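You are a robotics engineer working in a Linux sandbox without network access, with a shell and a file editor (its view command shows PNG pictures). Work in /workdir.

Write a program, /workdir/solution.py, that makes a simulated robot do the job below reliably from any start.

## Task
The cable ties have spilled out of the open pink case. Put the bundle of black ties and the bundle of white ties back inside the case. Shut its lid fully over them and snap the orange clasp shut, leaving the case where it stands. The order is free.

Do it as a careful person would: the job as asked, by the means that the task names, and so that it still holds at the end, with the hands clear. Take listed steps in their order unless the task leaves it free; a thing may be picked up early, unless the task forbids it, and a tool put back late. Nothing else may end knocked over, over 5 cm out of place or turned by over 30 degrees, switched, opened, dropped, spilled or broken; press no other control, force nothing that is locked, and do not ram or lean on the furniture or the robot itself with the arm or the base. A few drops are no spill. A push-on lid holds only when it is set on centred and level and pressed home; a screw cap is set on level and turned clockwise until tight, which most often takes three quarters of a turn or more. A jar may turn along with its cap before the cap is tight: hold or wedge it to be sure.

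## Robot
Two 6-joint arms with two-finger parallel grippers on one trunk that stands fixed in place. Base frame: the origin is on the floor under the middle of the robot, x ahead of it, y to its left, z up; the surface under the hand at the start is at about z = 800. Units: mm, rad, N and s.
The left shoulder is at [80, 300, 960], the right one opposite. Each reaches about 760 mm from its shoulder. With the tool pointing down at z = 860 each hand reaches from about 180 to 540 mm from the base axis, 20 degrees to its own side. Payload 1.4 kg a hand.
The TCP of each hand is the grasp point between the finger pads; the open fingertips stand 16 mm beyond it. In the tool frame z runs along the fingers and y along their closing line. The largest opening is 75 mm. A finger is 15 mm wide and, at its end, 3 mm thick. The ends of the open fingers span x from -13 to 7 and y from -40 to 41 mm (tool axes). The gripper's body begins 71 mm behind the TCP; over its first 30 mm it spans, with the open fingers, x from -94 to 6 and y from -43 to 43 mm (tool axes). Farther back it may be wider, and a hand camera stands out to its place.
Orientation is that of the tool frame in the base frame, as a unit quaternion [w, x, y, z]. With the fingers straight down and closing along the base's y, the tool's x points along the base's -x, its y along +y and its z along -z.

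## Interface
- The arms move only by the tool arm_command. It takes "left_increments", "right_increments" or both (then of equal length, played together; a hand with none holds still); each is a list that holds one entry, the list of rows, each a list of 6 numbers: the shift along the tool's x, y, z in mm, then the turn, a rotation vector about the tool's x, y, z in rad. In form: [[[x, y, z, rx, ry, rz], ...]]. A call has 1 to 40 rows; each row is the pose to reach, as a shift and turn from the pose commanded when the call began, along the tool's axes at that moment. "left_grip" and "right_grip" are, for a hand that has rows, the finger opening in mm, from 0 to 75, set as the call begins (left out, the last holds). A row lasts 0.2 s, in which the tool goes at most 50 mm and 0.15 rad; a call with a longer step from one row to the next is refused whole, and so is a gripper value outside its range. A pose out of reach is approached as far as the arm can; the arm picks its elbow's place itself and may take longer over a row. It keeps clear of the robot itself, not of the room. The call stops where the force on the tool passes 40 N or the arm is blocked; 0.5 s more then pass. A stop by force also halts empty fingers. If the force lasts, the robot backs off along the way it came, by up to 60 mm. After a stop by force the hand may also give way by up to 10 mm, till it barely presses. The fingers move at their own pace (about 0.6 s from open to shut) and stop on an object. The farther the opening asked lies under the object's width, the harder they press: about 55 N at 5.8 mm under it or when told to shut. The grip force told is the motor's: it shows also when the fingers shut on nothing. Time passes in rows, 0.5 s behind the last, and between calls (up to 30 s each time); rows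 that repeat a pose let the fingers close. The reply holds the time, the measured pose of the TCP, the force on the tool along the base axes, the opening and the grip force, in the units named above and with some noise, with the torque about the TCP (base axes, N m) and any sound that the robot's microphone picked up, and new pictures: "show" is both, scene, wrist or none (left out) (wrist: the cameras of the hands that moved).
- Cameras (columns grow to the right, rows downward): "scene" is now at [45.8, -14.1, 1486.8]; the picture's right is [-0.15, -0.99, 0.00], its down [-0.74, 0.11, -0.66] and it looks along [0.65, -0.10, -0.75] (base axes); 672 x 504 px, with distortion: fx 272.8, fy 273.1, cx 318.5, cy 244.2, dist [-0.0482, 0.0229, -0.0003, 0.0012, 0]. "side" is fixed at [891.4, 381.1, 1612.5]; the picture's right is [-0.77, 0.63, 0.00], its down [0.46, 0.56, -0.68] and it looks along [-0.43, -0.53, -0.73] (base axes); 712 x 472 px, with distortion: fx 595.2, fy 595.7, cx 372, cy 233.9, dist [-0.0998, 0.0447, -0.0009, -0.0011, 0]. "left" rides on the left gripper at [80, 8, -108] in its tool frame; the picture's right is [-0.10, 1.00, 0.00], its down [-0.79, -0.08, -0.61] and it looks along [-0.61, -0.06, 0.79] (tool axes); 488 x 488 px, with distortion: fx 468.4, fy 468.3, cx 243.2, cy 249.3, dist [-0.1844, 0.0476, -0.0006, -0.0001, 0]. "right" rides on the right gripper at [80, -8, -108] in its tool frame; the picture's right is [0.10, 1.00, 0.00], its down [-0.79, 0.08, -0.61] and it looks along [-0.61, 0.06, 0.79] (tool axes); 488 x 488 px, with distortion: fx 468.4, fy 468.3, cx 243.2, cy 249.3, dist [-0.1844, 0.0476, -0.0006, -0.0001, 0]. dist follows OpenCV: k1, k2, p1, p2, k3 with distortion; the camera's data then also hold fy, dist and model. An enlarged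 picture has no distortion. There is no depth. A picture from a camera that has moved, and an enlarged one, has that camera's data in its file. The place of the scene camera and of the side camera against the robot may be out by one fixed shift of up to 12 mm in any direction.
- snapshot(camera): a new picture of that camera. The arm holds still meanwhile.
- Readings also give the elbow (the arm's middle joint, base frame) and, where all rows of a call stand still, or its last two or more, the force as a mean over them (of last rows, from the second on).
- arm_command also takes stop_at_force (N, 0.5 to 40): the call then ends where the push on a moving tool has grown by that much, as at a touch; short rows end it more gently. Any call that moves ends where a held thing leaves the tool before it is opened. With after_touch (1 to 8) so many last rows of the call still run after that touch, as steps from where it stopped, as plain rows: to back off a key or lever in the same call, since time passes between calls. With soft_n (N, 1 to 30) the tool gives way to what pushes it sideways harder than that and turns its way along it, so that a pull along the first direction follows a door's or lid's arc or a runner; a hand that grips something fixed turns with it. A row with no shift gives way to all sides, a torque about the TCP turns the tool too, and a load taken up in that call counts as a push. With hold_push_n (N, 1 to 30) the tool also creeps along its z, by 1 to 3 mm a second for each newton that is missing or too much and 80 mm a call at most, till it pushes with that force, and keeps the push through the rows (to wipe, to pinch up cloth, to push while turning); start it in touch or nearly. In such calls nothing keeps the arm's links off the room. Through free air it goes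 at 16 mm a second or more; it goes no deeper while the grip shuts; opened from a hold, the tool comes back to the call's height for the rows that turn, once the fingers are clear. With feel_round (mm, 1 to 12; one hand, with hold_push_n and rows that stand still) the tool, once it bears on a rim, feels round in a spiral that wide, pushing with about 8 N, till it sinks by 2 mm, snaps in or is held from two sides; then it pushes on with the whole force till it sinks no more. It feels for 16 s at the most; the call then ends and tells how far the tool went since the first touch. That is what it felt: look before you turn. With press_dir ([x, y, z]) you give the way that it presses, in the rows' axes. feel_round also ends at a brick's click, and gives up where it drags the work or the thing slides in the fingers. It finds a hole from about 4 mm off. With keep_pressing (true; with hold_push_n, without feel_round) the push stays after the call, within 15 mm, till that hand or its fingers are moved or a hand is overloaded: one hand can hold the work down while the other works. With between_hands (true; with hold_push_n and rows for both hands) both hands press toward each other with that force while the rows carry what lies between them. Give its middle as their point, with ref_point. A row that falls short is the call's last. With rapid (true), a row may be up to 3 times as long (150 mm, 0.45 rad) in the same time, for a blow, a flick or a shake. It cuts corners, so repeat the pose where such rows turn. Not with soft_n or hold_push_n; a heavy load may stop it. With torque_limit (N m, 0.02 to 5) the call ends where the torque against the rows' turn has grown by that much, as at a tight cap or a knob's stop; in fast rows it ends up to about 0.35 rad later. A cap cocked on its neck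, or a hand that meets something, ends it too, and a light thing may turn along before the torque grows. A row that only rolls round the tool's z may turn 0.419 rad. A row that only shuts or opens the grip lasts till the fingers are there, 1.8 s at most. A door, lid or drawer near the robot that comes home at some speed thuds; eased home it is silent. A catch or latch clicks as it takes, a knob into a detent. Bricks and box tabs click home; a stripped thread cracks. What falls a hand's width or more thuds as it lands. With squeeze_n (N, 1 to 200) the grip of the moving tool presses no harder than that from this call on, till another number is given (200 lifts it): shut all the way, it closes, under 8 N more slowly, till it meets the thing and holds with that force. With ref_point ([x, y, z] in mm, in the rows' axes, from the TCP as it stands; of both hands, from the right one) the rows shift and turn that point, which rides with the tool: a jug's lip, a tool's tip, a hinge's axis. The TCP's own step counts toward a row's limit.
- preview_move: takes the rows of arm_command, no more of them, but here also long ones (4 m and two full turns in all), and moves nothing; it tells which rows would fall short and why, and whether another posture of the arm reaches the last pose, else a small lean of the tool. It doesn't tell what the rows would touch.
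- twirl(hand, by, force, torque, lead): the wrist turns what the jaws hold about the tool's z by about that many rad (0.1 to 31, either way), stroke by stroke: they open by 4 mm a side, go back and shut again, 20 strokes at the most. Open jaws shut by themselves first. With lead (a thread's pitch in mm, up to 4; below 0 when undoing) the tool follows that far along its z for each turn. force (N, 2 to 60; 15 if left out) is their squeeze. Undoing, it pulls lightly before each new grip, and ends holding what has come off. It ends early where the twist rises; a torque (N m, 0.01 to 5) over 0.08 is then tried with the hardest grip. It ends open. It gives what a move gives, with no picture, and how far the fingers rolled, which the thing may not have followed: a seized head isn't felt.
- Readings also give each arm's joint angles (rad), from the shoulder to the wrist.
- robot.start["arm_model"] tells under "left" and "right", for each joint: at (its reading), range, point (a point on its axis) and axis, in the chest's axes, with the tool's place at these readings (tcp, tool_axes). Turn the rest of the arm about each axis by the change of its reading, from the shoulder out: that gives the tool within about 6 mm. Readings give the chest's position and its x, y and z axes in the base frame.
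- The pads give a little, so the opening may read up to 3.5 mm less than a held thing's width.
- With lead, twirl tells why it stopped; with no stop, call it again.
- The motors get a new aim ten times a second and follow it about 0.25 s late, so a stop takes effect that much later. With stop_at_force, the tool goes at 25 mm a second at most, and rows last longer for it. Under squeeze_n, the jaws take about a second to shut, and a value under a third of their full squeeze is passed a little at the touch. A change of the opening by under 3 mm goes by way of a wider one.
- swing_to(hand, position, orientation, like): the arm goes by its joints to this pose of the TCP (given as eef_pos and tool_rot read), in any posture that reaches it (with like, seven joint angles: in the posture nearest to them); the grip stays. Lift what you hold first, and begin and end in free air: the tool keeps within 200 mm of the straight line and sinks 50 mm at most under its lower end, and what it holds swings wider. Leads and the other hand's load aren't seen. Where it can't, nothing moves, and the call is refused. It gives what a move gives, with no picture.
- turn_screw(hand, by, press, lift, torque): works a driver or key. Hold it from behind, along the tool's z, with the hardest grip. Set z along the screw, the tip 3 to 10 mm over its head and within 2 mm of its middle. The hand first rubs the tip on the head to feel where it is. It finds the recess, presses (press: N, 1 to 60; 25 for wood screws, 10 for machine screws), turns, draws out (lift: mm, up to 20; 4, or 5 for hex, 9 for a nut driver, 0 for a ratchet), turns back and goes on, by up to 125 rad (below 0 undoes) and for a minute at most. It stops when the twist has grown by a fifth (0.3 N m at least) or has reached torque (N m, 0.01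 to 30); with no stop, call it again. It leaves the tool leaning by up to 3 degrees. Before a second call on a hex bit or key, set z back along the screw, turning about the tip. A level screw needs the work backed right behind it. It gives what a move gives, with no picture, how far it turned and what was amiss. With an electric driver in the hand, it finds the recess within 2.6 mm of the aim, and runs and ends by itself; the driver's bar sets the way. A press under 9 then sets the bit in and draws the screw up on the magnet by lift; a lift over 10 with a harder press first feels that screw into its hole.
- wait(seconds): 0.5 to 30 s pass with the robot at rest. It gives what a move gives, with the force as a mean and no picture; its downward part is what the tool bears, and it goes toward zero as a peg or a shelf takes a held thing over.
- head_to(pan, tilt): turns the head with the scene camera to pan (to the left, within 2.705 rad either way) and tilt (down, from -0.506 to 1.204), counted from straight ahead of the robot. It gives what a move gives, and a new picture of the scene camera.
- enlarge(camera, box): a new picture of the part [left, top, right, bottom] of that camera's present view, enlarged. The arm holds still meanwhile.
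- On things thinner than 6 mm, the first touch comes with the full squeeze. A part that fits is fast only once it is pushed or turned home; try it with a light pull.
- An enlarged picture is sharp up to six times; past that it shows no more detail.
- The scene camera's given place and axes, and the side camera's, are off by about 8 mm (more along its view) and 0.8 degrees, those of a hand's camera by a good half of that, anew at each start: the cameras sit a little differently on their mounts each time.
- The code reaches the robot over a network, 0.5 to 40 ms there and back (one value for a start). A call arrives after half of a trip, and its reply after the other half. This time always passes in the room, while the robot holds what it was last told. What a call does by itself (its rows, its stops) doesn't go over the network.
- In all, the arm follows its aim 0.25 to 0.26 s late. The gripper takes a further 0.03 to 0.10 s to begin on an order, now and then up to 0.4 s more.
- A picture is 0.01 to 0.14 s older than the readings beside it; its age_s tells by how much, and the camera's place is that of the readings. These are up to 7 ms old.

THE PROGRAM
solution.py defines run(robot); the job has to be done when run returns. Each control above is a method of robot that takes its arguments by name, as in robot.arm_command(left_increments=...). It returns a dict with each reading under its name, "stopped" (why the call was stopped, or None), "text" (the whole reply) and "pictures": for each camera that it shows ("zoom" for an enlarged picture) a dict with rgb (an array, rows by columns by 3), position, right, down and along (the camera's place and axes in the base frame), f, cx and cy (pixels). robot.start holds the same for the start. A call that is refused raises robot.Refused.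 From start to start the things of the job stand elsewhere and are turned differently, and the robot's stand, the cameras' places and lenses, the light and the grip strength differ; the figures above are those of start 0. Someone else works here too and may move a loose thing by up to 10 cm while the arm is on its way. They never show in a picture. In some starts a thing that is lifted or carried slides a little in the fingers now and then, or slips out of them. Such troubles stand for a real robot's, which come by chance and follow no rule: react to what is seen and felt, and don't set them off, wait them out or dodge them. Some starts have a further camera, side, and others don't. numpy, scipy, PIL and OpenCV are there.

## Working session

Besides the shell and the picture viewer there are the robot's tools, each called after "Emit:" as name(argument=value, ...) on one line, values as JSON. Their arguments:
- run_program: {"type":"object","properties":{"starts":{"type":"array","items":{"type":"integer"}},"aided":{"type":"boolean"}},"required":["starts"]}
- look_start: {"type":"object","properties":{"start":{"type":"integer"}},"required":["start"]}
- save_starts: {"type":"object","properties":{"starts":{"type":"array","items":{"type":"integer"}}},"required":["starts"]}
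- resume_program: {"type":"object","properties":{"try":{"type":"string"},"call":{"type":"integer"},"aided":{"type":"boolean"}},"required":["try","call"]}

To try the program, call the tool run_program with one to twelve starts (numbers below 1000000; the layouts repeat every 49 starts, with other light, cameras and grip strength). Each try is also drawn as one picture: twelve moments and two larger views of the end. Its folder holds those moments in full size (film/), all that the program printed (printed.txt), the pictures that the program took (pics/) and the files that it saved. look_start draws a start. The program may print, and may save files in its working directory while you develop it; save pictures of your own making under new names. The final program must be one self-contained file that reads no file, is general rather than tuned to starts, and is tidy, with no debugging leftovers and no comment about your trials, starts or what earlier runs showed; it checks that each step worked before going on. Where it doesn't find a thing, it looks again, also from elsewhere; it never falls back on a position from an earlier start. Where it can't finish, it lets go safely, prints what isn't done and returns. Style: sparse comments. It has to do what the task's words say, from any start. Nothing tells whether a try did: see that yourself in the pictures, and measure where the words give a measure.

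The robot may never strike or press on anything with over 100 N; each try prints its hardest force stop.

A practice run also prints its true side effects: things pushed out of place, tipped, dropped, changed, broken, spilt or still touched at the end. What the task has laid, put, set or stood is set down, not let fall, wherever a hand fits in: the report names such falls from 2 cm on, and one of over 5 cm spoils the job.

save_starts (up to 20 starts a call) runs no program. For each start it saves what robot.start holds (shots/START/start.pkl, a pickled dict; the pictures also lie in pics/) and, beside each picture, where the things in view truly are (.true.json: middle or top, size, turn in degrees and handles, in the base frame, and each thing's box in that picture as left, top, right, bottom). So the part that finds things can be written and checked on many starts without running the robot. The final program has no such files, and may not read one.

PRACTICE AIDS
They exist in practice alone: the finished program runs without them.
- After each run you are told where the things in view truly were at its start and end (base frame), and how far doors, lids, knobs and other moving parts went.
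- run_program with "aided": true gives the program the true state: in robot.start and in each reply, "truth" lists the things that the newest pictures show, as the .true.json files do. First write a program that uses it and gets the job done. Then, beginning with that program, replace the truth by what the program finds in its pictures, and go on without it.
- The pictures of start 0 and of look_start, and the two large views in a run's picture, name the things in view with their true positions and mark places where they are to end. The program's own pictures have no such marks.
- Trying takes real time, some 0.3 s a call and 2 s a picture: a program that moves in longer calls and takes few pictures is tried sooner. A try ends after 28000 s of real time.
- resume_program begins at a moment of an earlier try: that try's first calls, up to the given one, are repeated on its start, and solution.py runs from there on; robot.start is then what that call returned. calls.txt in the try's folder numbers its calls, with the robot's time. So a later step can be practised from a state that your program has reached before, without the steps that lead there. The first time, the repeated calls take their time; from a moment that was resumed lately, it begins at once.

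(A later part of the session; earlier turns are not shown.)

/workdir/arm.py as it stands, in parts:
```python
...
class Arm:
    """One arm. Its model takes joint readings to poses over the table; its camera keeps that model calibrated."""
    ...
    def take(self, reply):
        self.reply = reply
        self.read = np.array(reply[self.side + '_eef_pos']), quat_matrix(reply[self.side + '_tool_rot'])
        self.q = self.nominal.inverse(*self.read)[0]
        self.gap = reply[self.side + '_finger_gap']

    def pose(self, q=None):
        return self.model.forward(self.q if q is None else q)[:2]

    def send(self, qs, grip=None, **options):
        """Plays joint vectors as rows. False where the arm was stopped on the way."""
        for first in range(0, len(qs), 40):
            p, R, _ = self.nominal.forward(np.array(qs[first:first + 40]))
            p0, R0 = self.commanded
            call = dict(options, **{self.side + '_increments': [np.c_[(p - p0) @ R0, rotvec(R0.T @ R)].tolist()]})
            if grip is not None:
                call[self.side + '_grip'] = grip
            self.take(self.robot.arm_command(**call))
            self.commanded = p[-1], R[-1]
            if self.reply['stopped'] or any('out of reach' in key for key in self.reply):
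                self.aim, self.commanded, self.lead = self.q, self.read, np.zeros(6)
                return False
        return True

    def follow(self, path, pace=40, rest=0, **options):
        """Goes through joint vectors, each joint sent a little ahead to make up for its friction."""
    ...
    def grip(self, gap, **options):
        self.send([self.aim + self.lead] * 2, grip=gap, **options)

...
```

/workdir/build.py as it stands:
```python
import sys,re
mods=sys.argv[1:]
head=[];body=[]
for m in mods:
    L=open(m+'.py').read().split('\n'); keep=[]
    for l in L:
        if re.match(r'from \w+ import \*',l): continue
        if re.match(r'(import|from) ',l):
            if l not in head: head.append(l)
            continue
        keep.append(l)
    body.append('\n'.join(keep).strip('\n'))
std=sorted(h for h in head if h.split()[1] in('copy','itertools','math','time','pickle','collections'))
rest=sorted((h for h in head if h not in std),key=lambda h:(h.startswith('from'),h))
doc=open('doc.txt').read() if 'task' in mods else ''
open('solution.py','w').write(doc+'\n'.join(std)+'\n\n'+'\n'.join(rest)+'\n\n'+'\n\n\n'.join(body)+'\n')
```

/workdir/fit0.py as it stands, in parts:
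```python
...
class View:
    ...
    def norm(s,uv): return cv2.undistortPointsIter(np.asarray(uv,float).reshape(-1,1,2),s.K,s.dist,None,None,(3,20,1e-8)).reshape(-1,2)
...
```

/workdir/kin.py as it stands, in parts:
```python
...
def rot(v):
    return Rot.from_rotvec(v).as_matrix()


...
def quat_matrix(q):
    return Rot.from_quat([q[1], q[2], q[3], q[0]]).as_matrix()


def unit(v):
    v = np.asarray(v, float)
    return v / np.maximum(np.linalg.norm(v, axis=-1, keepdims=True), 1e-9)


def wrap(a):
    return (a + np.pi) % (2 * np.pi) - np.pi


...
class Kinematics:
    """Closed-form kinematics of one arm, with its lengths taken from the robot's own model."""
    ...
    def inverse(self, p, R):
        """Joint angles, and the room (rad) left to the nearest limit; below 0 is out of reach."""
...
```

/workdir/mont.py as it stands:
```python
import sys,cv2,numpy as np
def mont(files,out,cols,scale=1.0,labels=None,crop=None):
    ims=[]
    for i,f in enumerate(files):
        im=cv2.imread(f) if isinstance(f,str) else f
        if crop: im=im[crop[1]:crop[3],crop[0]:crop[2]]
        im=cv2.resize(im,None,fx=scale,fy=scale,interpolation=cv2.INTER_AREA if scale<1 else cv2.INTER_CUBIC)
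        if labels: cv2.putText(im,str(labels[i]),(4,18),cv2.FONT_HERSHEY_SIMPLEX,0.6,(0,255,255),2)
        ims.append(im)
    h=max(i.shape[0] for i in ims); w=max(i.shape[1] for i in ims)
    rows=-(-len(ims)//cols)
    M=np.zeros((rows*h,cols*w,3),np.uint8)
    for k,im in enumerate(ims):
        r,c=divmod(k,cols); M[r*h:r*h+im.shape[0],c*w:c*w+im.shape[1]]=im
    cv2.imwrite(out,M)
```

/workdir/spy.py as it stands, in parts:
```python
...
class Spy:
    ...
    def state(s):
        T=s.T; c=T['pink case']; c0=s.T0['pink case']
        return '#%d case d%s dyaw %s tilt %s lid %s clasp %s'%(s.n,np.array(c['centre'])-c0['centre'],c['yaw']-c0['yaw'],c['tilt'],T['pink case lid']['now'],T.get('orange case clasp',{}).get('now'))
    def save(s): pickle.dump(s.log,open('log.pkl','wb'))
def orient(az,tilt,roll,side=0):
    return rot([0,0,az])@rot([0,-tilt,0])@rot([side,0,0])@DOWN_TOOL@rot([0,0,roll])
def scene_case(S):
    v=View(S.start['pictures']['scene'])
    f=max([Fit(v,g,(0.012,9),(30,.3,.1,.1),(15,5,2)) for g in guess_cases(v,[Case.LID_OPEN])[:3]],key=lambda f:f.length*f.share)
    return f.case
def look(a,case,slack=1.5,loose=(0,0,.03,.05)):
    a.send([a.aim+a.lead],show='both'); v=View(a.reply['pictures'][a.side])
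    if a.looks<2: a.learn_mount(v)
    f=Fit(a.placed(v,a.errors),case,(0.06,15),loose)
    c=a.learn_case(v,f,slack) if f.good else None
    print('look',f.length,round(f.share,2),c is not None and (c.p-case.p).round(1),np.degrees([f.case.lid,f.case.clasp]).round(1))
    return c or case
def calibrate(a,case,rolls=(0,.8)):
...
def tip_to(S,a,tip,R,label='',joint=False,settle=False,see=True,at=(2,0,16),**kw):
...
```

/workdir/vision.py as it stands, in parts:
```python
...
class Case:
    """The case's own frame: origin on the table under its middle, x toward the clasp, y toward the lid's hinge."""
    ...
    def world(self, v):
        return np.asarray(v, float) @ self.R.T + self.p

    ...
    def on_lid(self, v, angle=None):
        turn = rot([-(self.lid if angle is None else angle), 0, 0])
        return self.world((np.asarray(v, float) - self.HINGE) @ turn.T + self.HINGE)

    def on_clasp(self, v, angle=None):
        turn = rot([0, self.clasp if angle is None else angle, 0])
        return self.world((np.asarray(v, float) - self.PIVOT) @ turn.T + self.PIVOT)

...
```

View /workdir/runs/007_start4/film.png

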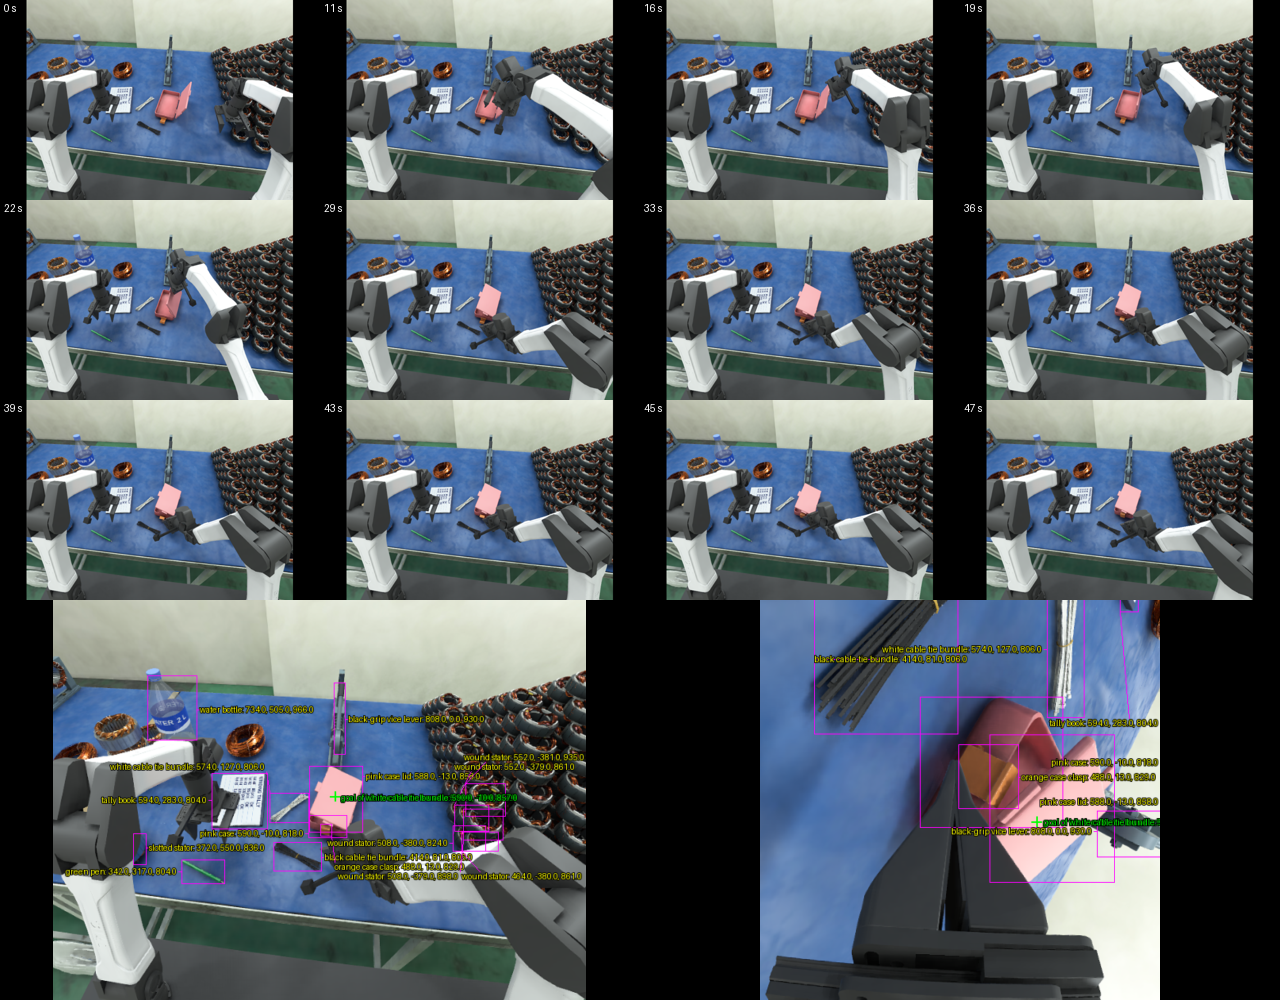

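```bash
cd /workdir && cat > exp3.py <<'E'
def shut(S,a,case):
    az=np.arctan2(*(case.p-a.model.base)[[1,0]])
    P=lambda ang,off=0,r=95:case.on_lid([0,58-r,44.6+off],np.radians(ang))
    for t in (.4,.5,.6,.7,.8,.9):
        R=orient(az,t,0)
        if min(a.model.inverse(p-R@[2,0,16],R)[1] for p in (P(110,35)+[0,0,70],P(60),P(30),P(0),P(0,50)))>0: break
    tip_to(S,a,P(110,35)+[0,0,70],R,'above',joint=True,grip=0,see=False)
    tip_to(S,a,P(110,35),R,'behind',see=False,pace=15)
    for ang in(110,100,90,75,60,45,30,15):
        tip_to(S,a,P(ang,4),R,'lid %d'%ang,pace=8,see=ang<40)
    for ang in(8,4,0,-3):
        tip_to(S,a,P(ang,0),R,'lid %d'%ang,pace=8)
    tip_to(S,a,P(0,50),R,'off')
    return Case(case.p,case.yaw,0.0)
def run(robot):
    S=Spy(robot); case=scene_case(S); a=Arm(S,'right')
    case=calibrate(a,case)
    case=shut(S,a,case)
    az=np.arctan2(*(case.p-a.model.base)[[1,0]])
    R=orient(az,.8,1.57)
    C=lambda ang,r=29,off=0:case.on_clasp([108.1+off,0,16+r],np.radians(ang))
    tip_to(S,a,case.world([175,0,90]),R,'clasp above',joint=True,see=False)
    tip_to(S,a,case.world([160,0,60]),R,'clasp pre',see=False)
    case=look(a,case,10,(0,0,.1,.05))
    tip_to(S,a,case.world([155,0,3]),R,'low',settle=True)
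    tip_to(S,a,case.world([132,0,3]),R,'under',pace=6)
    tip_to(S,a,case.world([127,0,8]),R,'under',pace=6)
    for ang in(60,45,30,20,10,5,0,-5,-10,-15,-20,-30):
        tip_to(S,a,C(ang,24,1),R,'clasp %d'%ang,pace=4)
    tip_to(S,a,case.world([160,0,60]),R,'off')
    a.send([a.aim],show='both')
    S.save()
E
python build.py kin vision arm spy exp3 && python -c "import solution"
```

```text
(no output)
```

Emit:
run_program(starts=[4], aided=true)

```text
start 4: the program ran to its end; ended at 54 s after 43 calls; force stops 0; side effects: none; picture: runs/008_start4/film.png
truly, at the start (base frame, mm): black cable tie bundle middle [414.0, 81.0, 806.0], turned 67.0 degrees; pink case middle [576.0, -12.0, 818.0], turned 169.0 degrees; white cable tie bundle middle [574.0, 127.0, 806.0], turned -38.0 degrees; pink case lid middle [560.0, -93.0, 889.0], turned to 110.0 degrees (shut 0.0, open 110.0); orange case clasp middle [466.0, 9.0, 815.0], turned to 70.0 degrees (shut 0.0, open 70.0); green pen middle [342.0, 317.0, 804.0], turned -110.0 degrees; wound stator middle [420.0, -379.0, 824.0], turned 178.0 degrees; wound stator middle [464.0, -380.0, 861.0], turned -92.0 degrees; wound stator middle [508.0, -379.0, 898.0], turned 179.0 degrees; wound stator middle [508.0, -380.0, 824.0], turned -89.0 degrees; wound stator middle [419.0, -471.0, 861.0], turned -88.0 degrees; wound stator middle [552.0, -379.0, 861.0], turned 179.0 degrees; wound stator middle [552.0, -381.0, 935.0], turned 180.0 degrees; wound stator middle [375.0, -472.0, 824.0], turned 179.0 degrees; wound stator middle [463.0, -472.0, 898.0], turned -180.0 degrees; wound stator middle [463.0, -472.0, 824.0], turned 179.0 degrees
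truly, at the end (base frame, mm): black cable tie bundle middle [414.0, 81.0, 806.0], turned 67.0 degrees; pink case middle [598.0, -10.0, 818.0], turned 168.0 degrees; white cable tie bundle middle [574.0, 127.0, 806.0], turned -38.0 degrees; pink case lid middle [597.0, -9.0, 841.0], turned to -0.0 degrees (shut 0.0, open 110.0); orange case clasp middle [496.0, 11.0, 829.0], turned to 0.0 degrees (shut 0.0, open 70.0); green pen middle [342.0, 317.0, 804.0], turned -110.0 degrees; tally book middle [594.0, 283.0, 804.0], turned -172.0 degrees; slotted stator middle [372.0, 550.0, 836.0], turned -149.0 degrees; wound stator middle [420.0, -379.0, 824.0], turned 178.0 degrees; water bottle middle [734.0, 505.0, 966.0], turned -160.0 degrees; wound stator middle [464.0, -380.0, 861.0], turned -92.0 degrees; black-grip vice lever middle [808.0, 0.0, 930.0], turned to 0.0 degrees (shut 0.0, open 100.0); wound stator middle [508.0, -379.0, 898.0], turned 179.0 degrees; wound stator middle [508.0, -380.0, 824.0], turned -89.0 degrees; wound stator middle [552.0, -379.0, 861.0], turned 179.0 degrees; wound stator middle [552.0, -381.0, 935.0], turned 180.0 degrees
truly, parts that move: pink case lid turns from 0 (shut) to 110 (open) degrees: 110 at the start, -0 to 110 on the way, -0 at the end; orange case clasp turns from 0 (shut) to 70 (open) degrees: 70 at the start, -0 to 70 on the way, 0 at the end; black-grip vice lever turns from 0 (shut) to 100 (open) degrees: 0 at the start, 0 to 0 on the way, 0 at the end; black-grip vice jaw slides from -14 (shut) to 2 (open) mm: -0 at the start, -0 to -0 on the way, -0 at the end
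p 70.0
lid 8 err [-0.8 -0.4 -0.2] F [-3.2, -1.8, 0.7] gap 0.0 #17 case d[0. 0. 0.] dyaw 0.0 tilt 0 lid 2.9 clasp 70.0
   # 18 None {'heard': 'thud'}
lid 4 err [-1.  -0.7  1.3] F [-1.5, -2.4, 0.6] gap 0.0 #18 case d[0. 0. 0.] dyaw 0.0 tilt 0 lid -0.0 clasp 70.0
lid 0 err [2.2 1.2 7.8] F [10.5, 6.6, 5.2] gap 0.0 #19 case d[1. 1. 0.] dyaw 0.0 tilt 0 lid -0.0 clasp 70.0
lid -3 err [ 4.3  2.3 12.2] F [4.2, 2.3, 5.4] gap 0.0 #20 case d[3. 2. 0.] dyaw 0.0 tilt 0 lid -0.0 clasp 70.0
off err [-0.3 -0.6 -0.3] F [-12.2, -7.6, -2.7] gap 0.0 #21 case d[3. 2. 0.] dyaw 0.0 tilt 0 lid -0.0 clasp 70.0
look 228 0.95 [2.4 0.4 0. ] [-0.2 74.8]
low err [ 0.2 -0.3 -1. ] F [-1.4, -0.9, 1.8] gap 0.0 #27 case d[3. 2. 0.] dyaw 0.0 tilt 0 lid -0.0 clasp 70.0
under err [-2.6  0.9 -0.9] F [-5.9, -2.2, 3.1] gap 0.0 #28 case d[5. 2. 0.] dyaw 0.0 tilt 0 lid -0.0 clasp 69.0
under err [-2.3 -0.5 -3.5] F [0.7, 0.4, -0.7] gap 0.0 #29 case d[9. 2. 0.] dyaw 0.0 tilt 0 lid -0.0 clasp 65.9
clasp 60 err [-2.9 -0.8 -4.1] F [-2.1, -0.4, -2.6] gap 0.0 #30 case d[9. 2. 0.] dyaw 0.0 tilt 0 lid -0.0 clasp 51.6
clasp 45 err [-2.6 -1.1 -3.8] F [-0.8, -0.7, -3.0] gap 0.0 #31 case d[10.  2.  0.] dyaw 0.0 tilt 0 lid -0.0 clasp 41.2
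clasp 30 err [-3.  -0.8 -3.7] F [-1.3, -0.7, -3.5] gap 0.0 #32 case d[10.  2.  0.] dyaw 0.0 tilt 0 lid -0.0 clasp 30.4
clasp 20 err [-3.4 -0.6 -4.2] F [-1.0, 0.7, -3.3] gap 0.0 #33 case d[11.  3.  0.] dyaw -1.0 tilt 0 lid -0.0 clasp 24.1
clasp 10 err [-3.5 -0.6 -2.9] F [-0.3, 0.4, -3.3] gap 0.0 #34 case d[11.  3.  0.] dyaw -1.0 tilt 0 lid -0.0 clasp 15.7
clasp 5 err [-3.  -0.4 -2. ] F [-0.8, 0.0, -2.7] gap 0.0 #35 case d[11.  3.  0.] dyaw -1.0 tilt 0 lid -0.0 clasp 9.8
clasp 0 err [-1.8 -0.6 -0.7] F [0.0, 1.8, -3.1] gap 0.0 #36 case d[12.  3.  0.] dyaw -1.0 tilt 0 lid -0.0 clasp 3.1
clasp -5 err [-2.7  0.  -0.8] F [-2.4, -1.7, -2.6] gap 0.0 #37 case d[12.  3.  0.] dyaw -1.0 tilt 0 lid -0.0 clasp 1.0
clasp -10 err [-3.1 -0.1 -0.6] F [-3.4, -1.4, 0.4] gap 0.0 #38 case d[13.  3.  0.] dyaw -1.0 tilt 0 lid -0.0 clasp -0.0
clasp -15 err [-3.1 -0.5 -1.1] F [-2.9, -2.1, 2.9] gap 0.0 #39 case d[15.  2.  0.] dyaw -1.0 tilt 0 lid -0.0 clasp 0.0
clasp -20 err [-3.6  0.  -1.2] F [-4.3, -1.9, 0.8] gap 0.0 #40 case d[17.  2.  0.] dyaw -1.0 tilt 0 lid -0.0 clasp -0.0
clasp -30 err [-3.1  0.4 -0.7] F [-7.1, -2.9, 1.1] gap 0.0 #41 case d[22.  2.  0.] dyaw -1.0 tilt 0 lid -0.0 clasp -0.0
off err [-4.4  0.9 -1.9] F [4.5, 2.7, -1.6] gap 0.0 #42 case d[22.  2.  0.] dyaw -1.0 tilt 0 lid -0.0 clasp 0.0
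```

```bash
cd /workdir && cat > lay.py <<'E'
import os,json,glob,pickle
import numpy as np
def layouts():
    out={}
    for s in sorted(map(int,os.listdir('shots'))):
        T={}
        for f in glob.glob(f'shots/{s}/pics/*.true.json'):
            for t in json.load(open(f))['things']: T[t['name']]=t
        out[s]=T
    return out
E
cat > t12.py <<'E'
from lay import *
from vision import *
rows=[]
for s,T in layouts().items():
    if s in(49,50,51): continue
    c=Case(T['pink case']['centre'],np.radians(T['pink case']['yaw']))
    tip=c.world([129,0,20]); o=[]
    for y in(-300,300):
        d=tip[:2]-[60,y]; o+= [np.linalg.norm(d),np.degrees(wrap(c.yaw-np.arctan2(d[1],d[0])))]
    rows.append((s,*o,*tip[:2]))
for r in sorted(rows,key=lambda r:-min(r[1],r[3])): print('%2d  R %4.0f phi %4.0f   L %4.0f phi %4.0f  tip %4.0f %4.0f'%r)
E
python t12.py
```

```text
33  R  722 phi  -23   L  872 phi   20  tip  775 -199
23  R  715 phi  -15   L  890 phi   27  tip  772 -233
25  R  702 phi  -12   L  831 phi   33  tip  749 -165
44  R  695 phi  -21   L  853 phi   23  tip  749 -204
40  R  694 phi   16   L  813 phi   63  tip  738 -149
 1  R  689 phi  -50   L  720 phi   -0  tip  697  -37
19  R  689 phi   47   L  719 phi   98  tip  696  -35
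31  R  688 phi   -6   L  719 phi   45  tip  695  -36
43  R  675 phi   -2   L  828 phi   43  tip  726 -191
20  R  668 phi   72   L  725 phi  123  tip  685  -66
13  R  652 phi   30   L  708 phi   82  tip  667  -64
37  R  647 phi   67   L  657 phi  122  tip  639  -10
 0  R  646 phi  -48   L  891 phi   -5  tip  706 -313
42  R  615 phi -107   L  827 phi  -61  tip  673 -255
17  R  723 phi   43   L  613 phi   96  tip  647  123
26  R  604 phi  -27   L  698 phi   27  tip  631 -102
24  R  599 phi  -58   L  700 phi   -3  tip  628 -109
32  R  567 phi  -13   L  737 phi   40  tip  615 -184
10  R  555 phi  150   L  678 phi -153  tip  587 -126
36  R  556 phi  136   L  553 phi -159  tip  526    4
41  R  552 phi   33   L  608 phi   95  tip  554  -54
47  R  548 phi  -15   L  627 phi   46  tip  560  -78
16  R  549 phi  160   L  544 phi -133  tip  517    5
39  R  531 phi  176   L  720 phi -129  tip  581 -197
15  R  519 phi -108   L  723 phi  -53  tip  571 -211
 9  R  518 phi -129   L  705 phi  -73  tip  566 -191
12  R  507 phi   70   L  529 phi  141  tip  482  -19
 6  R  507 phi   47   L  552 phi  116  tip  495  -40
29  R  500 phi -112   L  623 phi  -48  tip  524 -115
46  R  491 phi  -94   L  740 phi  -40  tip  549 -255
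 4  R  499 phi  130   L  484 phi -155  tip  449   13
 3  R  483 phi  -42   L  653 phi   20  tip  523 -161
 5  R  478 phi -113   L  771 phi  -62  tip  538 -305
45  R  473 phi  169   L  629 phi -127  tip  506 -144
35  R  469 phi  -92   L  733 phi  -38  tip  528 -265
38  R  598 phi   64   L  457 phi  132  tip  482  124
 2  R  438 phi  178   L  658 phi -119  tip  486 -201
 7  R  433 phi  131   L  447 phi -143  tip  382  -10
48  R  437 phi  134   L  433 phi -139  tip  375    4
34  R  400 phi  123   L  438 phi -146  tip  352  -27
 8  R  389 phi  175   L  519 phi -104  tip  393  -99
28  R  384 phi -101   L  655 phi  -36  tip  439 -235
67  R  367 phi -168   L  638 phi -101  tip  419 -227
21  R  365 phi  136   L  428 phi -126  tip  318  -41
30  R  363 phi -175   L  608 phi -104  tip  409 -198
22  R  361 phi  178   L  569 phi -105  tip  394 -161
14  R  354 phi  127   L  472 phi -141  tip  338  -82
27  R  342 phi  -96   L  673 phi  -33  tip  401 -280
11  R  315 phi  172   L  514 phi  -99  tip  330 -137
```

```bash
cd /workdir && cat >> spy.py <<'E'
def shut(S,a,case):
    az=np.arctan2(*(case.p-a.model.base)[[1,0]])
    P=lambda ang,off=0,r=95:case.on_lid([0,58-r,44.6+off],np.radians(ang))
    for t in (.2,.3,.4,.5,.6,.7,.8,.9):
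        R=orient(az,t,0)
        if min(a.model.inverse(p-R@[2,0,16],R)[1] for p in (P(110,45)+[0,0,70],P(60),P(30),P(0),P(0,50)))>0: break
    tip_to(S,a,P(110,45)+[0,0,70],R,'above',joint=True,grip=0,see=False)
    tip_to(S,a,P(110,45),R,'behind',see=False,pace=15)
    path=[P(ang,6) for ang in(110,100,90,75,60,45,30,15,8,4,0)]
    a.follow(a.model.inverse(np.array(path)-R@[2,0,16],R)[0],pace=8)
    tip_to(S,a,P(0,0),R,'press',see=False,pace=2)
    tip_to(S,a,P(0,50),R,'off')
    return Case(case.p,case.yaw,0.0)
class Follow:
    def __init__(s,S,case): s.S=S; s.c=case; s.t=S.T['pink case']
    def __call__(s):
        t=s.S.T['pink case']; d=np.array(t['centre'])-s.t['centre']
        return Case(s.c.p+d,s.c.yaw+np.radians(t['yaw']-s.t['yaw']),np.radians(s.S.T['pink case lid']['now']),np.radians(s.S.T['orange case clasp']['now']))
E
cat > exp4.py <<'E'
LIP=np.array([(98.8,0,47.3),(108.1,0,47.3)])
def drag(S,a,case,R,f,n,depth,label,y=0,to=-10,start=None):
    a0=case.clasp; ang=np.linspace(a0,np.radians(to),12)
    V=lambda t:case.on_clasp(LIP+[0,y,0],t)
    k=np.argmin(V(a0)@n); p=V(a0)[k]; path=[]
    for t0,t1 in zip(ang,ang[1:]):
        k=np.argmin(V(t0)@n); p=p+V(t1)[k]-V(t0)[k]; path.append(p+n*depth)
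    p0=V(a0)[np.argmin(V(a0)@n)]
    tip_to(S,a,p0-n*10+[0,0,50],R,see=False,at=f,grip=0)
    tip_to(S,a,p0-n*6,R,see=False,at=f,pace=12,settle=True)
    tip_to(S,a,p0+n*depth,R,label+' touch',at=f,pace=3)
    for part in(path[:3],path[3:7],path[7:]):
        a.follow(a.model.inverse(np.array(part)-R@f,R)[0],pace=3,show='both')
        print('   ',(a.pose()[0]+R@f-part[-1]).round(1),S.state())
    tip_to(S,a,path[-1]-n*8+[0,0,50],R,see=False,at=f)
def reopen(S,a,case,R):
    if case.clasp>1.15: return
    tip_to(S,a,case.world([104,0,80]),R,see=False)
    path=[case.on_clasp([100,0,44.3],t) for t in np.linspace(case.clasp,1.3,10)]
    tip_to(S,a,path[0]+[0,0,8],R,see=False,pace=10)
    a.follow(a.model.inverse(np.array(path)-R@[2,0,16],R)[0],pace=3)
    tip_to(S,a,path[-1]+[0,0,60],R,'reopened')
def run(robot):
    S=Spy(robot); case=scene_case(S); a=Arm(S,'right')
    case=calibrate(a,case,(0,1.57))
    case=shut(S,a,case)
    az=np.arctan2(*(case.p-a.model.base)[[1,0]])
    R=orient(az,.6,1.57)
    tip_to(S,a,case.world([140,0,110]),R,joint=True,see=False)
    case=look(a,case,10,(0,0,.1,.05)); now=Follow(S,case)
    for t,depth in((.7,2),(.5,2),(.3,2),(.1,2)):
        case=now(); R=orient(case.yaw,t,1.57)
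        if a.model.inverse(case.world([135,0,70]),R)[1]<-.05: R=orient(case.yaw,t+.1,1.57)
        under=R[:,1]*np.sign(-R[2,1]); n=unit(under+R[:,2]*.18); f=np.array([-2,4.2*np.sign(-R[2,1]),8])
        drag(S,a,case,R,f,n,depth,'top %.1f'%t)
        reopen(S,a,now(),orient(case.yaw,.5,1.57))
    case=now(); R=orient(case.yaw+.2,.55,1.57)
    drag(S,a,case,R,np.array([7.7,0,6]),R[:,0],2.5,'side',y=-12.7,to=25)
    S.save()
E
python build.py kin vision arm spy exp4 && python -c "import solution"
```

```text
(no output)
```

Emit:
run_program(starts=[47], aided=true)

```text
start 47: the program ran to its end; ended at 91 s after 53 calls; force stops 0; side effects: none; picture: runs/009_start47/film.png
truly, at the start (base frame, mm): black cable tie bundle middle [354.0, 138.0, 806.0], turned -9.0 degrees; pink case middle [433.0, -98.0, 818.0], turned 9.0 degrees; white cable tie bundle middle [629.0, 35.0, 806.0], turned 53.0 degrees; pink case lid middle [421.0, -16.0, 889.0], turned to 110.0 degrees (shut 0.0, open 110.0); orange case clasp middle [544.0, -81.0, 815.0], turned to 70.0 degrees (shut 0.0, open 70.0); green pen middle [342.0, 257.0, 804.0], turned -110.0 degrees; wound stator middle [420.0, -429.0, 824.0], turned 178.0 degrees; wound stator middle [464.0, -430.0, 861.0], turned -92.0 degrees; wound stator middle [508.0, -429.0, 898.0], turned 179.0 degrees; wound stator middle [508.0, -430.0, 824.0], turned -89.0 degrees; wound stator middle [552.0, -429.0, 861.0], turned 179.0 degrees; wound stator middle [552.0, -431.0, 935.0], turned 180.0 degrees; slotted stator middle [372.0, 500.0, 836.0], turned -149.0 degrees; wound stator middle [419.0, -521.0, 861.0], turned -88.0 degrees; wound stator middle [375.0, -522.0, 824.0], turned 179.0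 degrees; tally book middle [594.0, 223.0, 804.0], turned -172.0 degrees
truly, at the end (base frame, mm): black cable tie bundle middle [354.0, 138.0, 806.0], turned -9.0 degrees; pink case middle [416.0, -101.0, 818.0], turned 9.0 degrees; white cable tie bundle middle [629.0, 35.0, 806.0], turned 53.0 degrees; pink case lid middle [417.0, -101.0, 841.0], turned to -0.0 degrees (shut 0.0, open 110.0); orange case clasp middle [527.0, -84.0, 815.0], turned to 69.1 degrees (shut 0.0, open 70.0); green pen middle [342.0, 257.0, 804.0], turned -110.0 degrees; slotted stator middle [372.0, 500.0, 836.0], turned -149.0 degrees; tally book middle [594.0, 223.0, 804.0], turned -172.0 degrees; black-grip vice lever middle [808.0, -50.0, 930.0], turned to 0.0 degrees (shut 0.0, open 100.0); wound stator middle [552.0, -429.0, 861.0], turned 179.0 degrees; wound stator middle [508.0, -429.0, 898.0], turned 179.0 degrees; wound stator middle [552.0, -431.0, 935.0], turned 180.0 degrees; wound stator middle [596.0, -429.0, 898.0], turned -88.0 degrees; wound stator middle [508.0, -430.0, 824.0], turned -89.0 degrees; wound stator middle [464.0, -430.0, 861.0], turned -92.0 degrees; wound stator middle [596.0, -429.0, 824.0], turned -90.0 degrees
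truly, parts that move: pink case lid turns from 0 (shut) to 110 (open) degrees: 110 at the start, -0 to 110 on the way, -0 at the end; orange case clasp turns from 0 (shut) to 70 (open) degrees: 70 at the start, 69 to 70 on the way, 69.1 at the end; black-grip vice lever turns from 0 (shut) to 100 (open) degrees: 0 at the start, 0 to 0 on the way, 0 at the end
look 784 0.88 [0.2 0.  0. ] [109.9  70.1]
look 948 1.0 [0.4 0.6 0. ] [109.7  70.1]
off err [-0.8 -2.9 -1.4] F [0.4, 0.9, -3.1] gap 0.0 #11 case d[0. 0. 0.] dyaw 0.0 tilt 0 lid -0.0 clasp 70.0
look 224 1.0 [ 2.2 -2.3  0. ] [ 0.8 71.2]
top 0.7 touch err [ 1.1 -0.2  1.6] F [1.4, 0.6, 0.3] gap 0.0 #16 case d[0. 0. 0.] dyaw 0.0 tilt 0 lid -0.0 clasp 70.0
    [-0.1  0.  -3.4] #17 case d[-1. -1.  0.] dyaw 0.0 tilt 0 lid -0.0 clasp 70.0
    [-0.3 -1.1 -3.6] #18 case d[-2. -1.  0.] dyaw 0.0 tilt 0 lid -0.0 clasp 69.8
    [ 0.2  0.1 -2.6] #19 case d[-2. -1.  0.] dyaw 0.0 tilt 0 lid -0.0 clasp 69.8
top 0.5 touch err [2.  0.9 0.5] F [8.9, 3.0, 0.3] gap 0.0 #23 case d[-2. -1.  0.] dyaw 0.0 tilt 0 lid -0.0 clasp 70.0
    [-0.5  0.4 -2.8] #24 case d[-5. -1.  0.] dyaw 0.0 tilt 0 lid -0.0 clasp 69.2
    [ 0.5 -0.4 -3.4] #25 case d[-5. -1.  0.] dyaw 0.0 tilt 0 lid -0.0 clasp 69.2
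    [ 0.2  0.5 -3.5] #26 case d[-5. -1.  0.] dyaw 0.0 tilt 0 lid -0.0 clasp 69.2
top 0.3 touch err [ 1.6  0.4 -2.6] F [7.0, 2.7, -0.9] gap 0.0 #33 case d[-5. -1.  0.] dyaw 0.0 tilt 0 lid -0.0 clasp 70.0
    [-2.6  0.1 -5.8] #34 case d[-10.  -2.   0.] dyaw 0.0 tilt 0 lid -0.0 clasp 69.8
    [ 0.7 -0.2 -3.7] #35 case d[-10.  -2.   0.] dyaw 0.0 tilt 0 lid -0.0 clasp 69.8
    [-2.4 -0.5 -3.8] #36 case d[-10.  -2.   0.] dyaw 0.0 tilt 0 lid -0.0 clasp 69.8
UNREACH  -0.16591014501354456 [0.33462231 1.19988468 0.34391455 1.462243   1.5824425  1.74581342]
top 0.1 touch err [ 1.4  0.9 -3.4] F [8.1, 3.2, -0.4] gap 0.0 #42 case d[-11.  -2.   0.] dyaw 0.0 tilt 0 lid -0.0 clasp 69.7
    [-2.5 -0.6 -6.8] #43 case d[-15.  -3.   0.] dyaw -1.0 tilt 0 lid -0.0 clasp 69.0
    [ 0.3  0.8 -3.8] #44 case d[-15.  -3.   0.] dyaw -1.0 tilt 0 lid -0.0 clasp 69.1
    [-0.5 -1.2 -2.6] #45 case d[-15.  -3.   0.] dyaw -1.0 tilt 0 lid -0.0 clasp 69.1
side touch err [ 0.5 -1.4  1.1] F [0.2, -0.8, 2.4] gap 0.0 #49 case d[-16.  -3.   0.] dyaw 0.0 tilt 0 lid -0.0 clasp 69.1
    [-0.9 -0.2 -4.7] #50 case d[-17.  -3.   0.] dyaw 0.0 tilt 0 lid -0.0 clasp 69.1
    [ 0.1 -0.3 -4.6] #51 case d[-17.  -3.   0.] dyaw 0.0 tilt 0 lid -0.0 clasp 69.1
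    [-1.4 -0.  -4.1] #52 case d[-17.  -3.   0.] dyaw 0.0 tilt 0 lid -0.0 clasp 69.1
```

```bash
cd /workdir && cat > pics.py <<'E'
import sys,pickle,numpy as np
from mont import mont
def show(run,calls,cam,cols=4,scale=.65,crop=None,out='v/a.png'):
    L=pickle.load(open(f'runs/{run}/log.pkl','rb'))
    calls=[c for c in calls if cam in L[c][2].get('pictures',{})]
    mont([L[c][2]['pictures'][cam]['rgb'][...,::-1].copy() for c in calls],out,cols,scale,calls,crop)
if __name__=='__main__':
    show(sys.argv[1],eval(sys.argv[2]),sys.argv[3],*[eval(x) for x in sys.argv[4:]])
E
python pics.py 009_start47 "[17,18,24,25,34,35,43,44,45,50,51,52]" right 4 1.0 "(90,60,400,370)"
```

```text
(no output)
```

View /workdir/v/a.png

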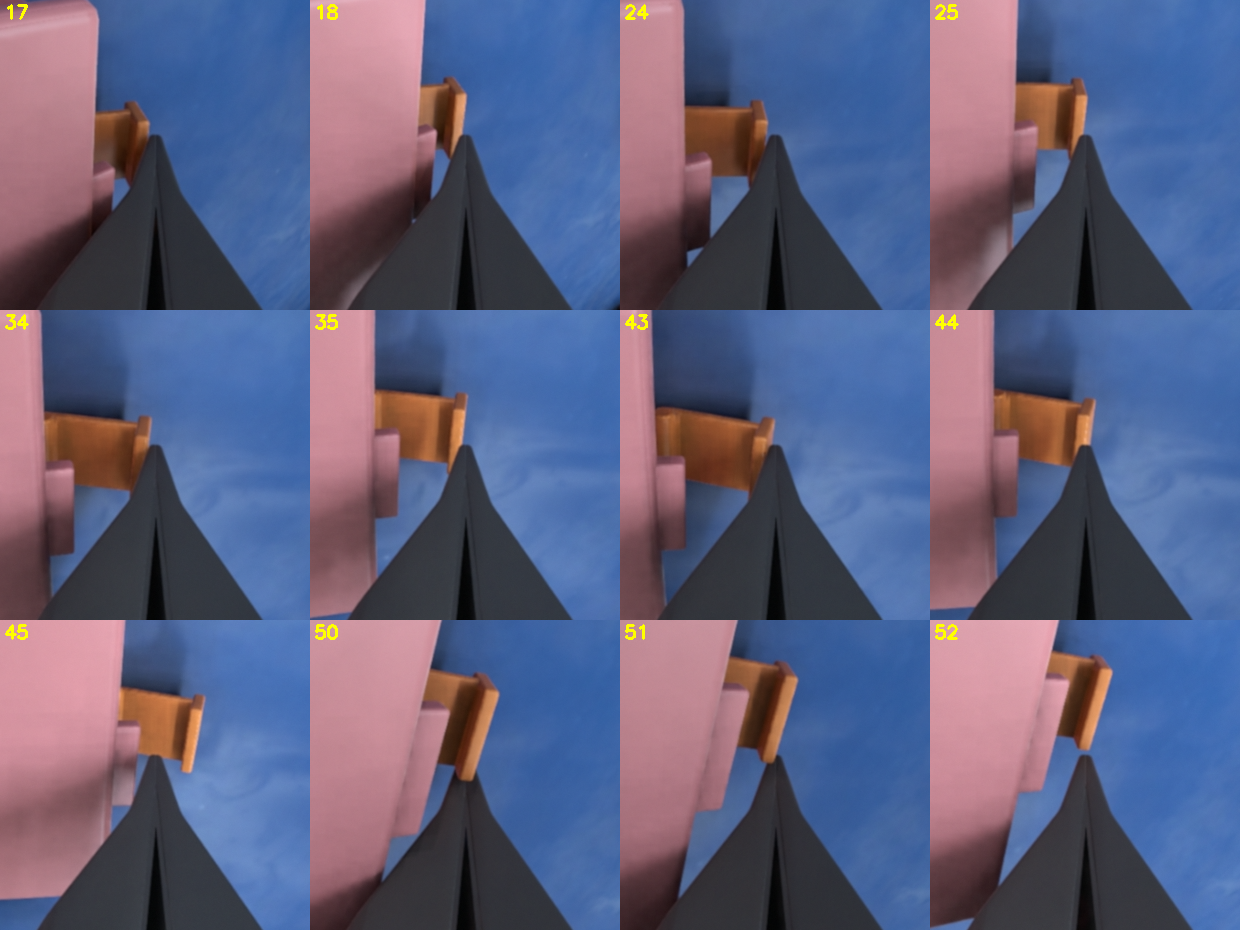

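```bash
cd /workdir && python - <<'E'
s=open('exp4.py').read()
s=s[:s.index('def reopen')]
s+='''def pinch(S,a,case,R,stops,squeeze=6,f=np.array([2.,0,10]),label='pinch',gap=45):
    G=lambda t:case.on_clasp([104.5,0,44.5],t)
    p0=G(case.clasp)
    tip_to(S,a,p0-R[:,2]*35+[0,0,15],R,see=False,at=f,grip=gap)
    tip_to(S,a,p0,R,see=False,at=f,pace=10,settle=True)
    a.grip(0,squeeze_n=squeeze); a.send([a.aim+a.lead]*3,show='both'); print(label,'gap',a.gap,a.reply[a.side+'_grip_force'],(a.pose()[0]+R@f-p0).round(1),S.state())
    t0=case.clasp
    for t1 in np.radians(stops):
        path=np.array([G(t) for t in np.linspace(t0,t1,5)[1:]]); t0=t1
        a.follow(a.model.inverse(path-R@f,R)[0],pace=3,show='both')
        print('   ',np.degrees(t1).round(),(a.pose()[0]+R@f-path[-1]).round(1),a.gap,S.state())
    a.grip(gap)
    tip_to(S,a,path[-1]+[0,0,50],R,'released',at=f)
def run(robot):
    S=Spy(robot); case=scene_case(S); a=Arm(S,'right')
    case=calibrate(a,case,(0,1.57))
    case=shut(S,a,case)
    R=orient(case.yaw,.55,0)
    tip_to(S,a,case.world([140,0,110]),R,joint=True,see=False)
    case=look(a,case,10,(0,0,.1,.05)); now=Follow(S,case)
    pinch(S,a,now(),R,(50,30,15,0,-8))
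    for t,depth,ang in((.75,3,30),(.75,3,15),(.45,3,30),(.2,3,40)):
        pinch(S,a,now(),R,(ang,))
        case=now(); Q=orient(case.yaw,t,1.57)
        under=Q[:,1]*np.sign(-Q[2,1]); n=unit(under+Q[:,2]*.18); f=np.array([-2,4.2*np.sign(-Q[2,1]),8])
        drag(S,a,case,Q,f,n,depth,'top %.2f'%t)
    S.save()
'''
open('exp4.py','w').write(s)
E
python build.py kin vision arm spy exp4 && python -c "import solution"
```

```text
(no output)
```

Emit:
run_program(starts=[47], aided=true)

```text
start 47: the program ran to its end; ended at 157 s after 87 calls; force stops 0; side effects: tie case was pushed out of place; picture: runs/010_start47/film.png
truly, at the start (base frame, mm): black cable tie bundle middle [354.0, 138.0, 806.0], turned -9.0 degrees; pink case middle [433.0, -98.0, 818.0], turned 9.0 degrees; white cable tie bundle middle [629.0, 35.0, 806.0], turned 53.0 degrees; pink case lid middle [421.0, -16.0, 889.0], turned to 110.0 degrees (shut 0.0, open 110.0); orange case clasp middle [544.0, -81.0, 815.0], turned to 70.0 degrees (shut 0.0, open 70.0); green pen middle [342.0, 257.0, 804.0], turned -110.0 degrees; wound stator middle [420.0, -429.0, 824.0], turned 178.0 degrees; wound stator middle [464.0, -430.0, 861.0], turned -92.0 degrees; wound stator middle [508.0, -429.0, 898.0], turned 179.0 degrees; wound stator middle [508.0, -430.0, 824.0], turned -89.0 degrees; wound stator middle [552.0, -429.0, 861.0], turned 179.0 degrees; wound stator middle [552.0, -431.0, 935.0], turned 180.0 degrees; slotted stator middle [372.0, 500.0, 836.0], turned -149.0 degrees; wound stator middle [419.0, -521.0, 861.0], turned -88.0 degrees; wound stator middle [375.0, -522.0, 824.0], turned 179.0 degrees; tally book middle [594.0, 223.0, 804.0], turned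 -172.0 degrees
truly, at the end (base frame, mm): black cable tie bundle middle [354.0, 138.0, 806.0], turned -9.0 degrees; pink case middle [340.0, -108.0, 818.0], turned 11.0 degrees; white cable tie bundle middle [629.0, 35.0, 806.0], turned 53.0 degrees; pink case lid middle [341.0, -109.0, 841.0], turned to -0.0 degrees (shut 0.0, open 110.0); orange case clasp middle [451.0, -88.0, 816.0], turned to 66.4 degrees (shut 0.0, open 70.0); green pen middle [342.0, 257.0, 804.0], turned -110.0 degrees; slotted stator middle [372.0, 500.0, 836.0], turned -149.0 degrees; tally book middle [594.0, 223.0, 804.0], turned -172.0 degrees; wound stator middle [464.0, -430.0, 861.0], turned -92.0 degrees; wound stator middle [508.0, -429.0, 898.0], turned 179.0 degrees; wound stator middle [420.0, -429.0, 824.0], turned 178.0 degrees; wound stator middle [508.0, -430.0, 824.0], turned -89.0 degrees; black-grip vice lever middle [808.0, -50.0, 930.0], turned to 0.0 degrees (shut 0.0, open 100.0); wound stator middle [552.0, -431.0, 935.0], turned 180.0 degrees; wound stator middle [552.0, -429.0, 861.0], turned 179.0 degrees; wound stator middle [596.0, -429.0, 898.0], turned -88.0 degrees
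truly, parts that move: pink case lid turns from 0 (shut) to 110 (open) degrees: 110 at the start, -0 to 110 on the way, -0 at the end; orange case clasp turns from 0 (shut) to 70 (open) degrees: 70 at the start, 66.4 to 70 on the way, 66.4 at the end; black-grip vice lever turns from 0 (shut) to 100 (open) degrees: 0 at the start, 0 to 0 on the way, 0 at the end
 d[-36.  -3.   0.] dyaw 1.0 tilt 0 lid -0.0 clasp 70.0
top 0.75 touch err [5.2 0.9 4.5] F [0.1, 0.5, 5.0] gap 0.0 #39 case d[-36.  -3.   0.] dyaw 1.0 tilt 0 lid -0.0 clasp 70.0
    [ 1.8 -0.5 -2.3] #40 case d[-39.  -4.   0.] dyaw 1.0 tilt 0 lid -0.0 clasp 70.0
    [-0.8 -0.7 -2.1] #41 case d[-40.  -4.   0.] dyaw 1.0 tilt 0 lid -0.0 clasp 69.8
    [ 0.4 -0.2 -1.4] #42 case d[-41.  -4.   0.] dyaw 1.0 tilt 0 lid -0.0 clasp 69.8
pinch gap 25.9 5.7 [ 1.5 -1.3  1. ] #47 case d[-41.  -2.   0.] dyaw 2.0 tilt 0 lid -0.0 clasp 69.8
    15.0 [-1.3 -1.2 -6.3] 25.9 #48 case d[-57.  -6.   6.] dyaw 1.0 tilt 4 lid -0.0 clasp 70.0
released err [-0.3  1.8 -1. ] F [-1.1, -0.5, -3.9] gap 44.8 #50 case d[-58.  -6.   0.] dyaw 1.0 tilt 0 lid -0.0 clasp 70.0
top 0.75 touch err [4.4 1.8 5.6] F [1.3, -0.9, 4.4] gap 0.6 #53 case d[-58.  -6.   0.] dyaw 1.0 tilt 0 lid -0.0 clasp 70.0
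    [-0.5 -0.3 -0.6] #54 case d[-63.  -7.   0.] dyaw 1.0 tilt 0 lid -0.0 clasp 70.0
    [-1.  -0.9 -2.4] #55 case d[-63.  -7.   0.] dyaw 1.0 tilt 0 lid -0.0 clasp 70.0
    [ 0.6  0.5 -1.1] #56 case d[-63.  -7.   0.] dyaw 1.0 tilt 0 lid -0.0 clasp 70.0
pinch gap 26.9 5.4 [-1.9 -0.9 -2.1] #63 case d[-64.  -5.   0.] dyaw 1.0 tilt 0 lid 0.0 clasp 69.9
    30.0 [-2.3 -1.6 -5.1] 27.1 #64 case d[-71.  -6.   7.] dyaw 1.0 tilt 4 lid 0.6 clasp 70.0
released err [-1.1 -0.9 -0.1] F [-2.4, 0.0, -2.9] gap 45.1 #66 case d[-72.  -6.   0.] dyaw 1.0 tilt 0 lid -0.0 clasp 70.0
top 0.45 touch err [4.7 2.1 3.3] F [5.2, 2.7, -0.2] gap 0.0 #69 case d[-72.  -6.   0.] dyaw 1.0 tilt 0 lid -0.0 clasp 70.0
    [ 0.1  0.9 -2.4] #70 case d[-79.  -8.   0.] dyaw 1.0 tilt 0 lid -0.0 clasp 69.5
    [-0.8 -0.9 -2.6] #71 case d[-79.  -8.   0.] dyaw 1.0 tilt 0 lid -0.0 clasp 68.8
    [-0.2 -0.7 -2.2] #72 case d[-79.  -8.   0.] dyaw 1.0 tilt 0 lid -0.0 clasp 68.8
pinch gap 25.7 5.9 [ 1.2  0.9 -0.2] #77 case d[-80.  -5.   0.] dyaw 2.0 tilt 0 lid -0.0 clasp 68.8
    40.0 [-1.5 -0.4 -4.8] 25.7 #78 case d[-87.  -9.   3.] dyaw 2.0 tilt 3 lid -0.0 clasp 70.0
released err [ 1.2  0.1 -2.5] F [3.3, 2.3, -1.6] gap 44.8 #80 case d[-86.  -9.   0.] dyaw 2.0 tilt 0 lid -0.0 clasp 70.0
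top 0.20 touch err [ 2.4  1.1 -0. ] F [5.4, 1.8, -0.3] gap 0.0 #83 case d[-89.  -9.   0.] dyaw 2.0 tilt 0 lid -0.0 clasp 70.0
    [-0.2 -0.7 -2.5] #84 case d[-93. -10.   0.] dyaw 2.0 tilt 0 lid -0.0 clasp 66.9
    [-0.9 -1.  -4.1] #85 case d[-93. -10.   0.] dyaw 2.0 tilt 0 lid -0.0 clasp 66.4
    [ 1.3  0.  -2.1] #86 case d[-93. -10.   0.] dyaw 2.0 tilt 0 lid -0.0 clasp 66.4
```

```bash
cd /workdir && head -20 runs/010_start47/printed.txt
```

```text
look 864 0.88 [0.2 0.  0. ] [109.9  70.3]
look 932 1.0 [0.4 0.5 0. ] [109.7  70.2]
off err [-1.  -2.7 -0.7] F [-0.7, -0.8, -3.3] gap 0.0 #11 case d[1. 0. 0.] dyaw 0.0 tilt 0 lid -0.0 clasp 70.0
look 0 0.0 False [ 0. 70.]
pinch gap 25.8 5.7 [ 1.4 -0.4  1.3] #17 case d[0. 2. 0.] dyaw 2.0 tilt 0 lid -0.0 clasp 70.0
    50.0 [ 0.7 -0.7 -6.3] 26.0 #18 case d[-3.  1.  1.] dyaw 1.0 tilt 0 lid -0.0 clasp 70.0
    30.0 [-1.5 -1.3 -8.2] 25.9 #19 case d[-10.  -3.   4.] dyaw 1.0 tilt 2 lid -0.0 clasp 70.0
    15.0 [-0.4 -1.  -6.7] 25.9 #20 case d[-16.  -2.   6.] dyaw 1.0 tilt 3 lid -0.0 clasp 70.0
    0.0 [ 0.1 -0.6 -6.1] 25.9 #21 case d[-21.  -3.   8.] dyaw 1.0 tilt 4 lid -0.0 clasp 70.0
    -8.0 [-0.7 -1.  -6.6] 25.9 #22 case d[-26.  -5.   8.] dyaw 1.0 tilt 4 lid -0.0 clasp 69.9
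released err [ 0.1 -0.4 -3.4] F [-5.0, -2.4, -3.3] gap 44.9 #24 case d[-27.  -5.   0.] dyaw 1.0 tilt 0 lid -0.0 clasp 70.0
pinch gap 26.9 6.2 [-2.5 -0.7 -3. ] #31 case d[-28.  -2.   0.] dyaw 1.0 tilt 0 lid 0.0 clasp 70.0
    30.0 [-1.8  0.2 -5.5] 26.9 #32 case d[-35.  -3.   7.] dyaw 1.0 tilt 4 lid 0.7 clasp 70.0
released err [-3.3  2.4 -1.3] F [1.2, 0.2, -1.8] gap 44.9 #34 case d[-36.  -3.   0.] dyaw 1.0 tilt 0 lid -0.0 clasp 70.0
top 0.75 touch err [5.2 0.9 4.5] F [0.1, 0.5, 5.0] gap 0.0 #39 case d[-36.  -3.   0.] dyaw 1.0 tilt 0 lid -0.0 clasp 70.0
    [ 1.8 -0.5 -2.3] #40 case d[-39.  -4.   0.] dyaw 1.0 tilt 0 lid -0.0 clasp 70.0
    [-0.8 -0.7 -2.1] #41 case d[-40.  -4.   0.] dyaw 1.0 tilt 0 lid -0.0 clasp 69.8
    [ 0.4 -0.2 -1.4] #42 case d[-41.  -4.   0.] dyaw 1.0 tilt 0 lid -0.0 clasp 69.8
pinch gap 25.9 5.7 [ 1.5 -1.3  1. ] #47 case d[-41.  -2.   0.] dyaw 2.0 tilt 0 lid -0.0 clasp 69.8
    15.0 [-1.3 -1.2 -6.3] 25.9 #48 case d[-57.  -6.   6.] dyaw 1.0 tilt 4 lid -0.0 clasp 70.0
```

```bash
cd /workdir && cat > t13.py <<'E'
from kin import *
import pickle,glob
import matplotlib; matplotlib.use('Agg')
import matplotlib.pyplot as plt
fig,ax=plt.subplots(2,3,figsize=(15,8))
for run in('007_start4','008_start4','009_start47','010_start47'):
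    L=pickle.load(open(f'runs/{run}/log.pkl','rb')); st=L[0][2]; h='right'
    K=Kinematics(st,h); p,R=np.array(st[h+'_eef_pos']),quat_matrix(st[h+'_tool_rot']); qp=K.inverse(p,R)[0]; X=[]
    for name,kw,o in L[1:]:
        r=np.array(kw[h+'_increments'][0][-1]); p,R=p+R@r[:3],R@rot(r[3:])
        qc=K.inverse(p,R)[0]; q=K.inverse(np.array(o[h+'_eef_pos']),quat_matrix(o[h+'_tool_rot']))[0]
        X.append(np.degrees([q-qp,qc-q])); qp=q
    X=np.array(X)
    for j,a in enumerate(ax.ravel()): a.plot(np.arcsinh(X[:,0,j]*2),X[:,1,j],'.'); a.grid(True); a.set_ylim(-2.5,2.5)
plt.savefig('v/a.png',dpi=80)
E
python t13.py
```

```text
Traceback (most recent call last):
  File "/workdir/t13.py", line 3, in <module>
    import matplotlib; matplotlib.use('Agg')
    ^^^^^^^^^^^^^^^^^
ModuleNotFoundError: No module named 'matplotlib'
```

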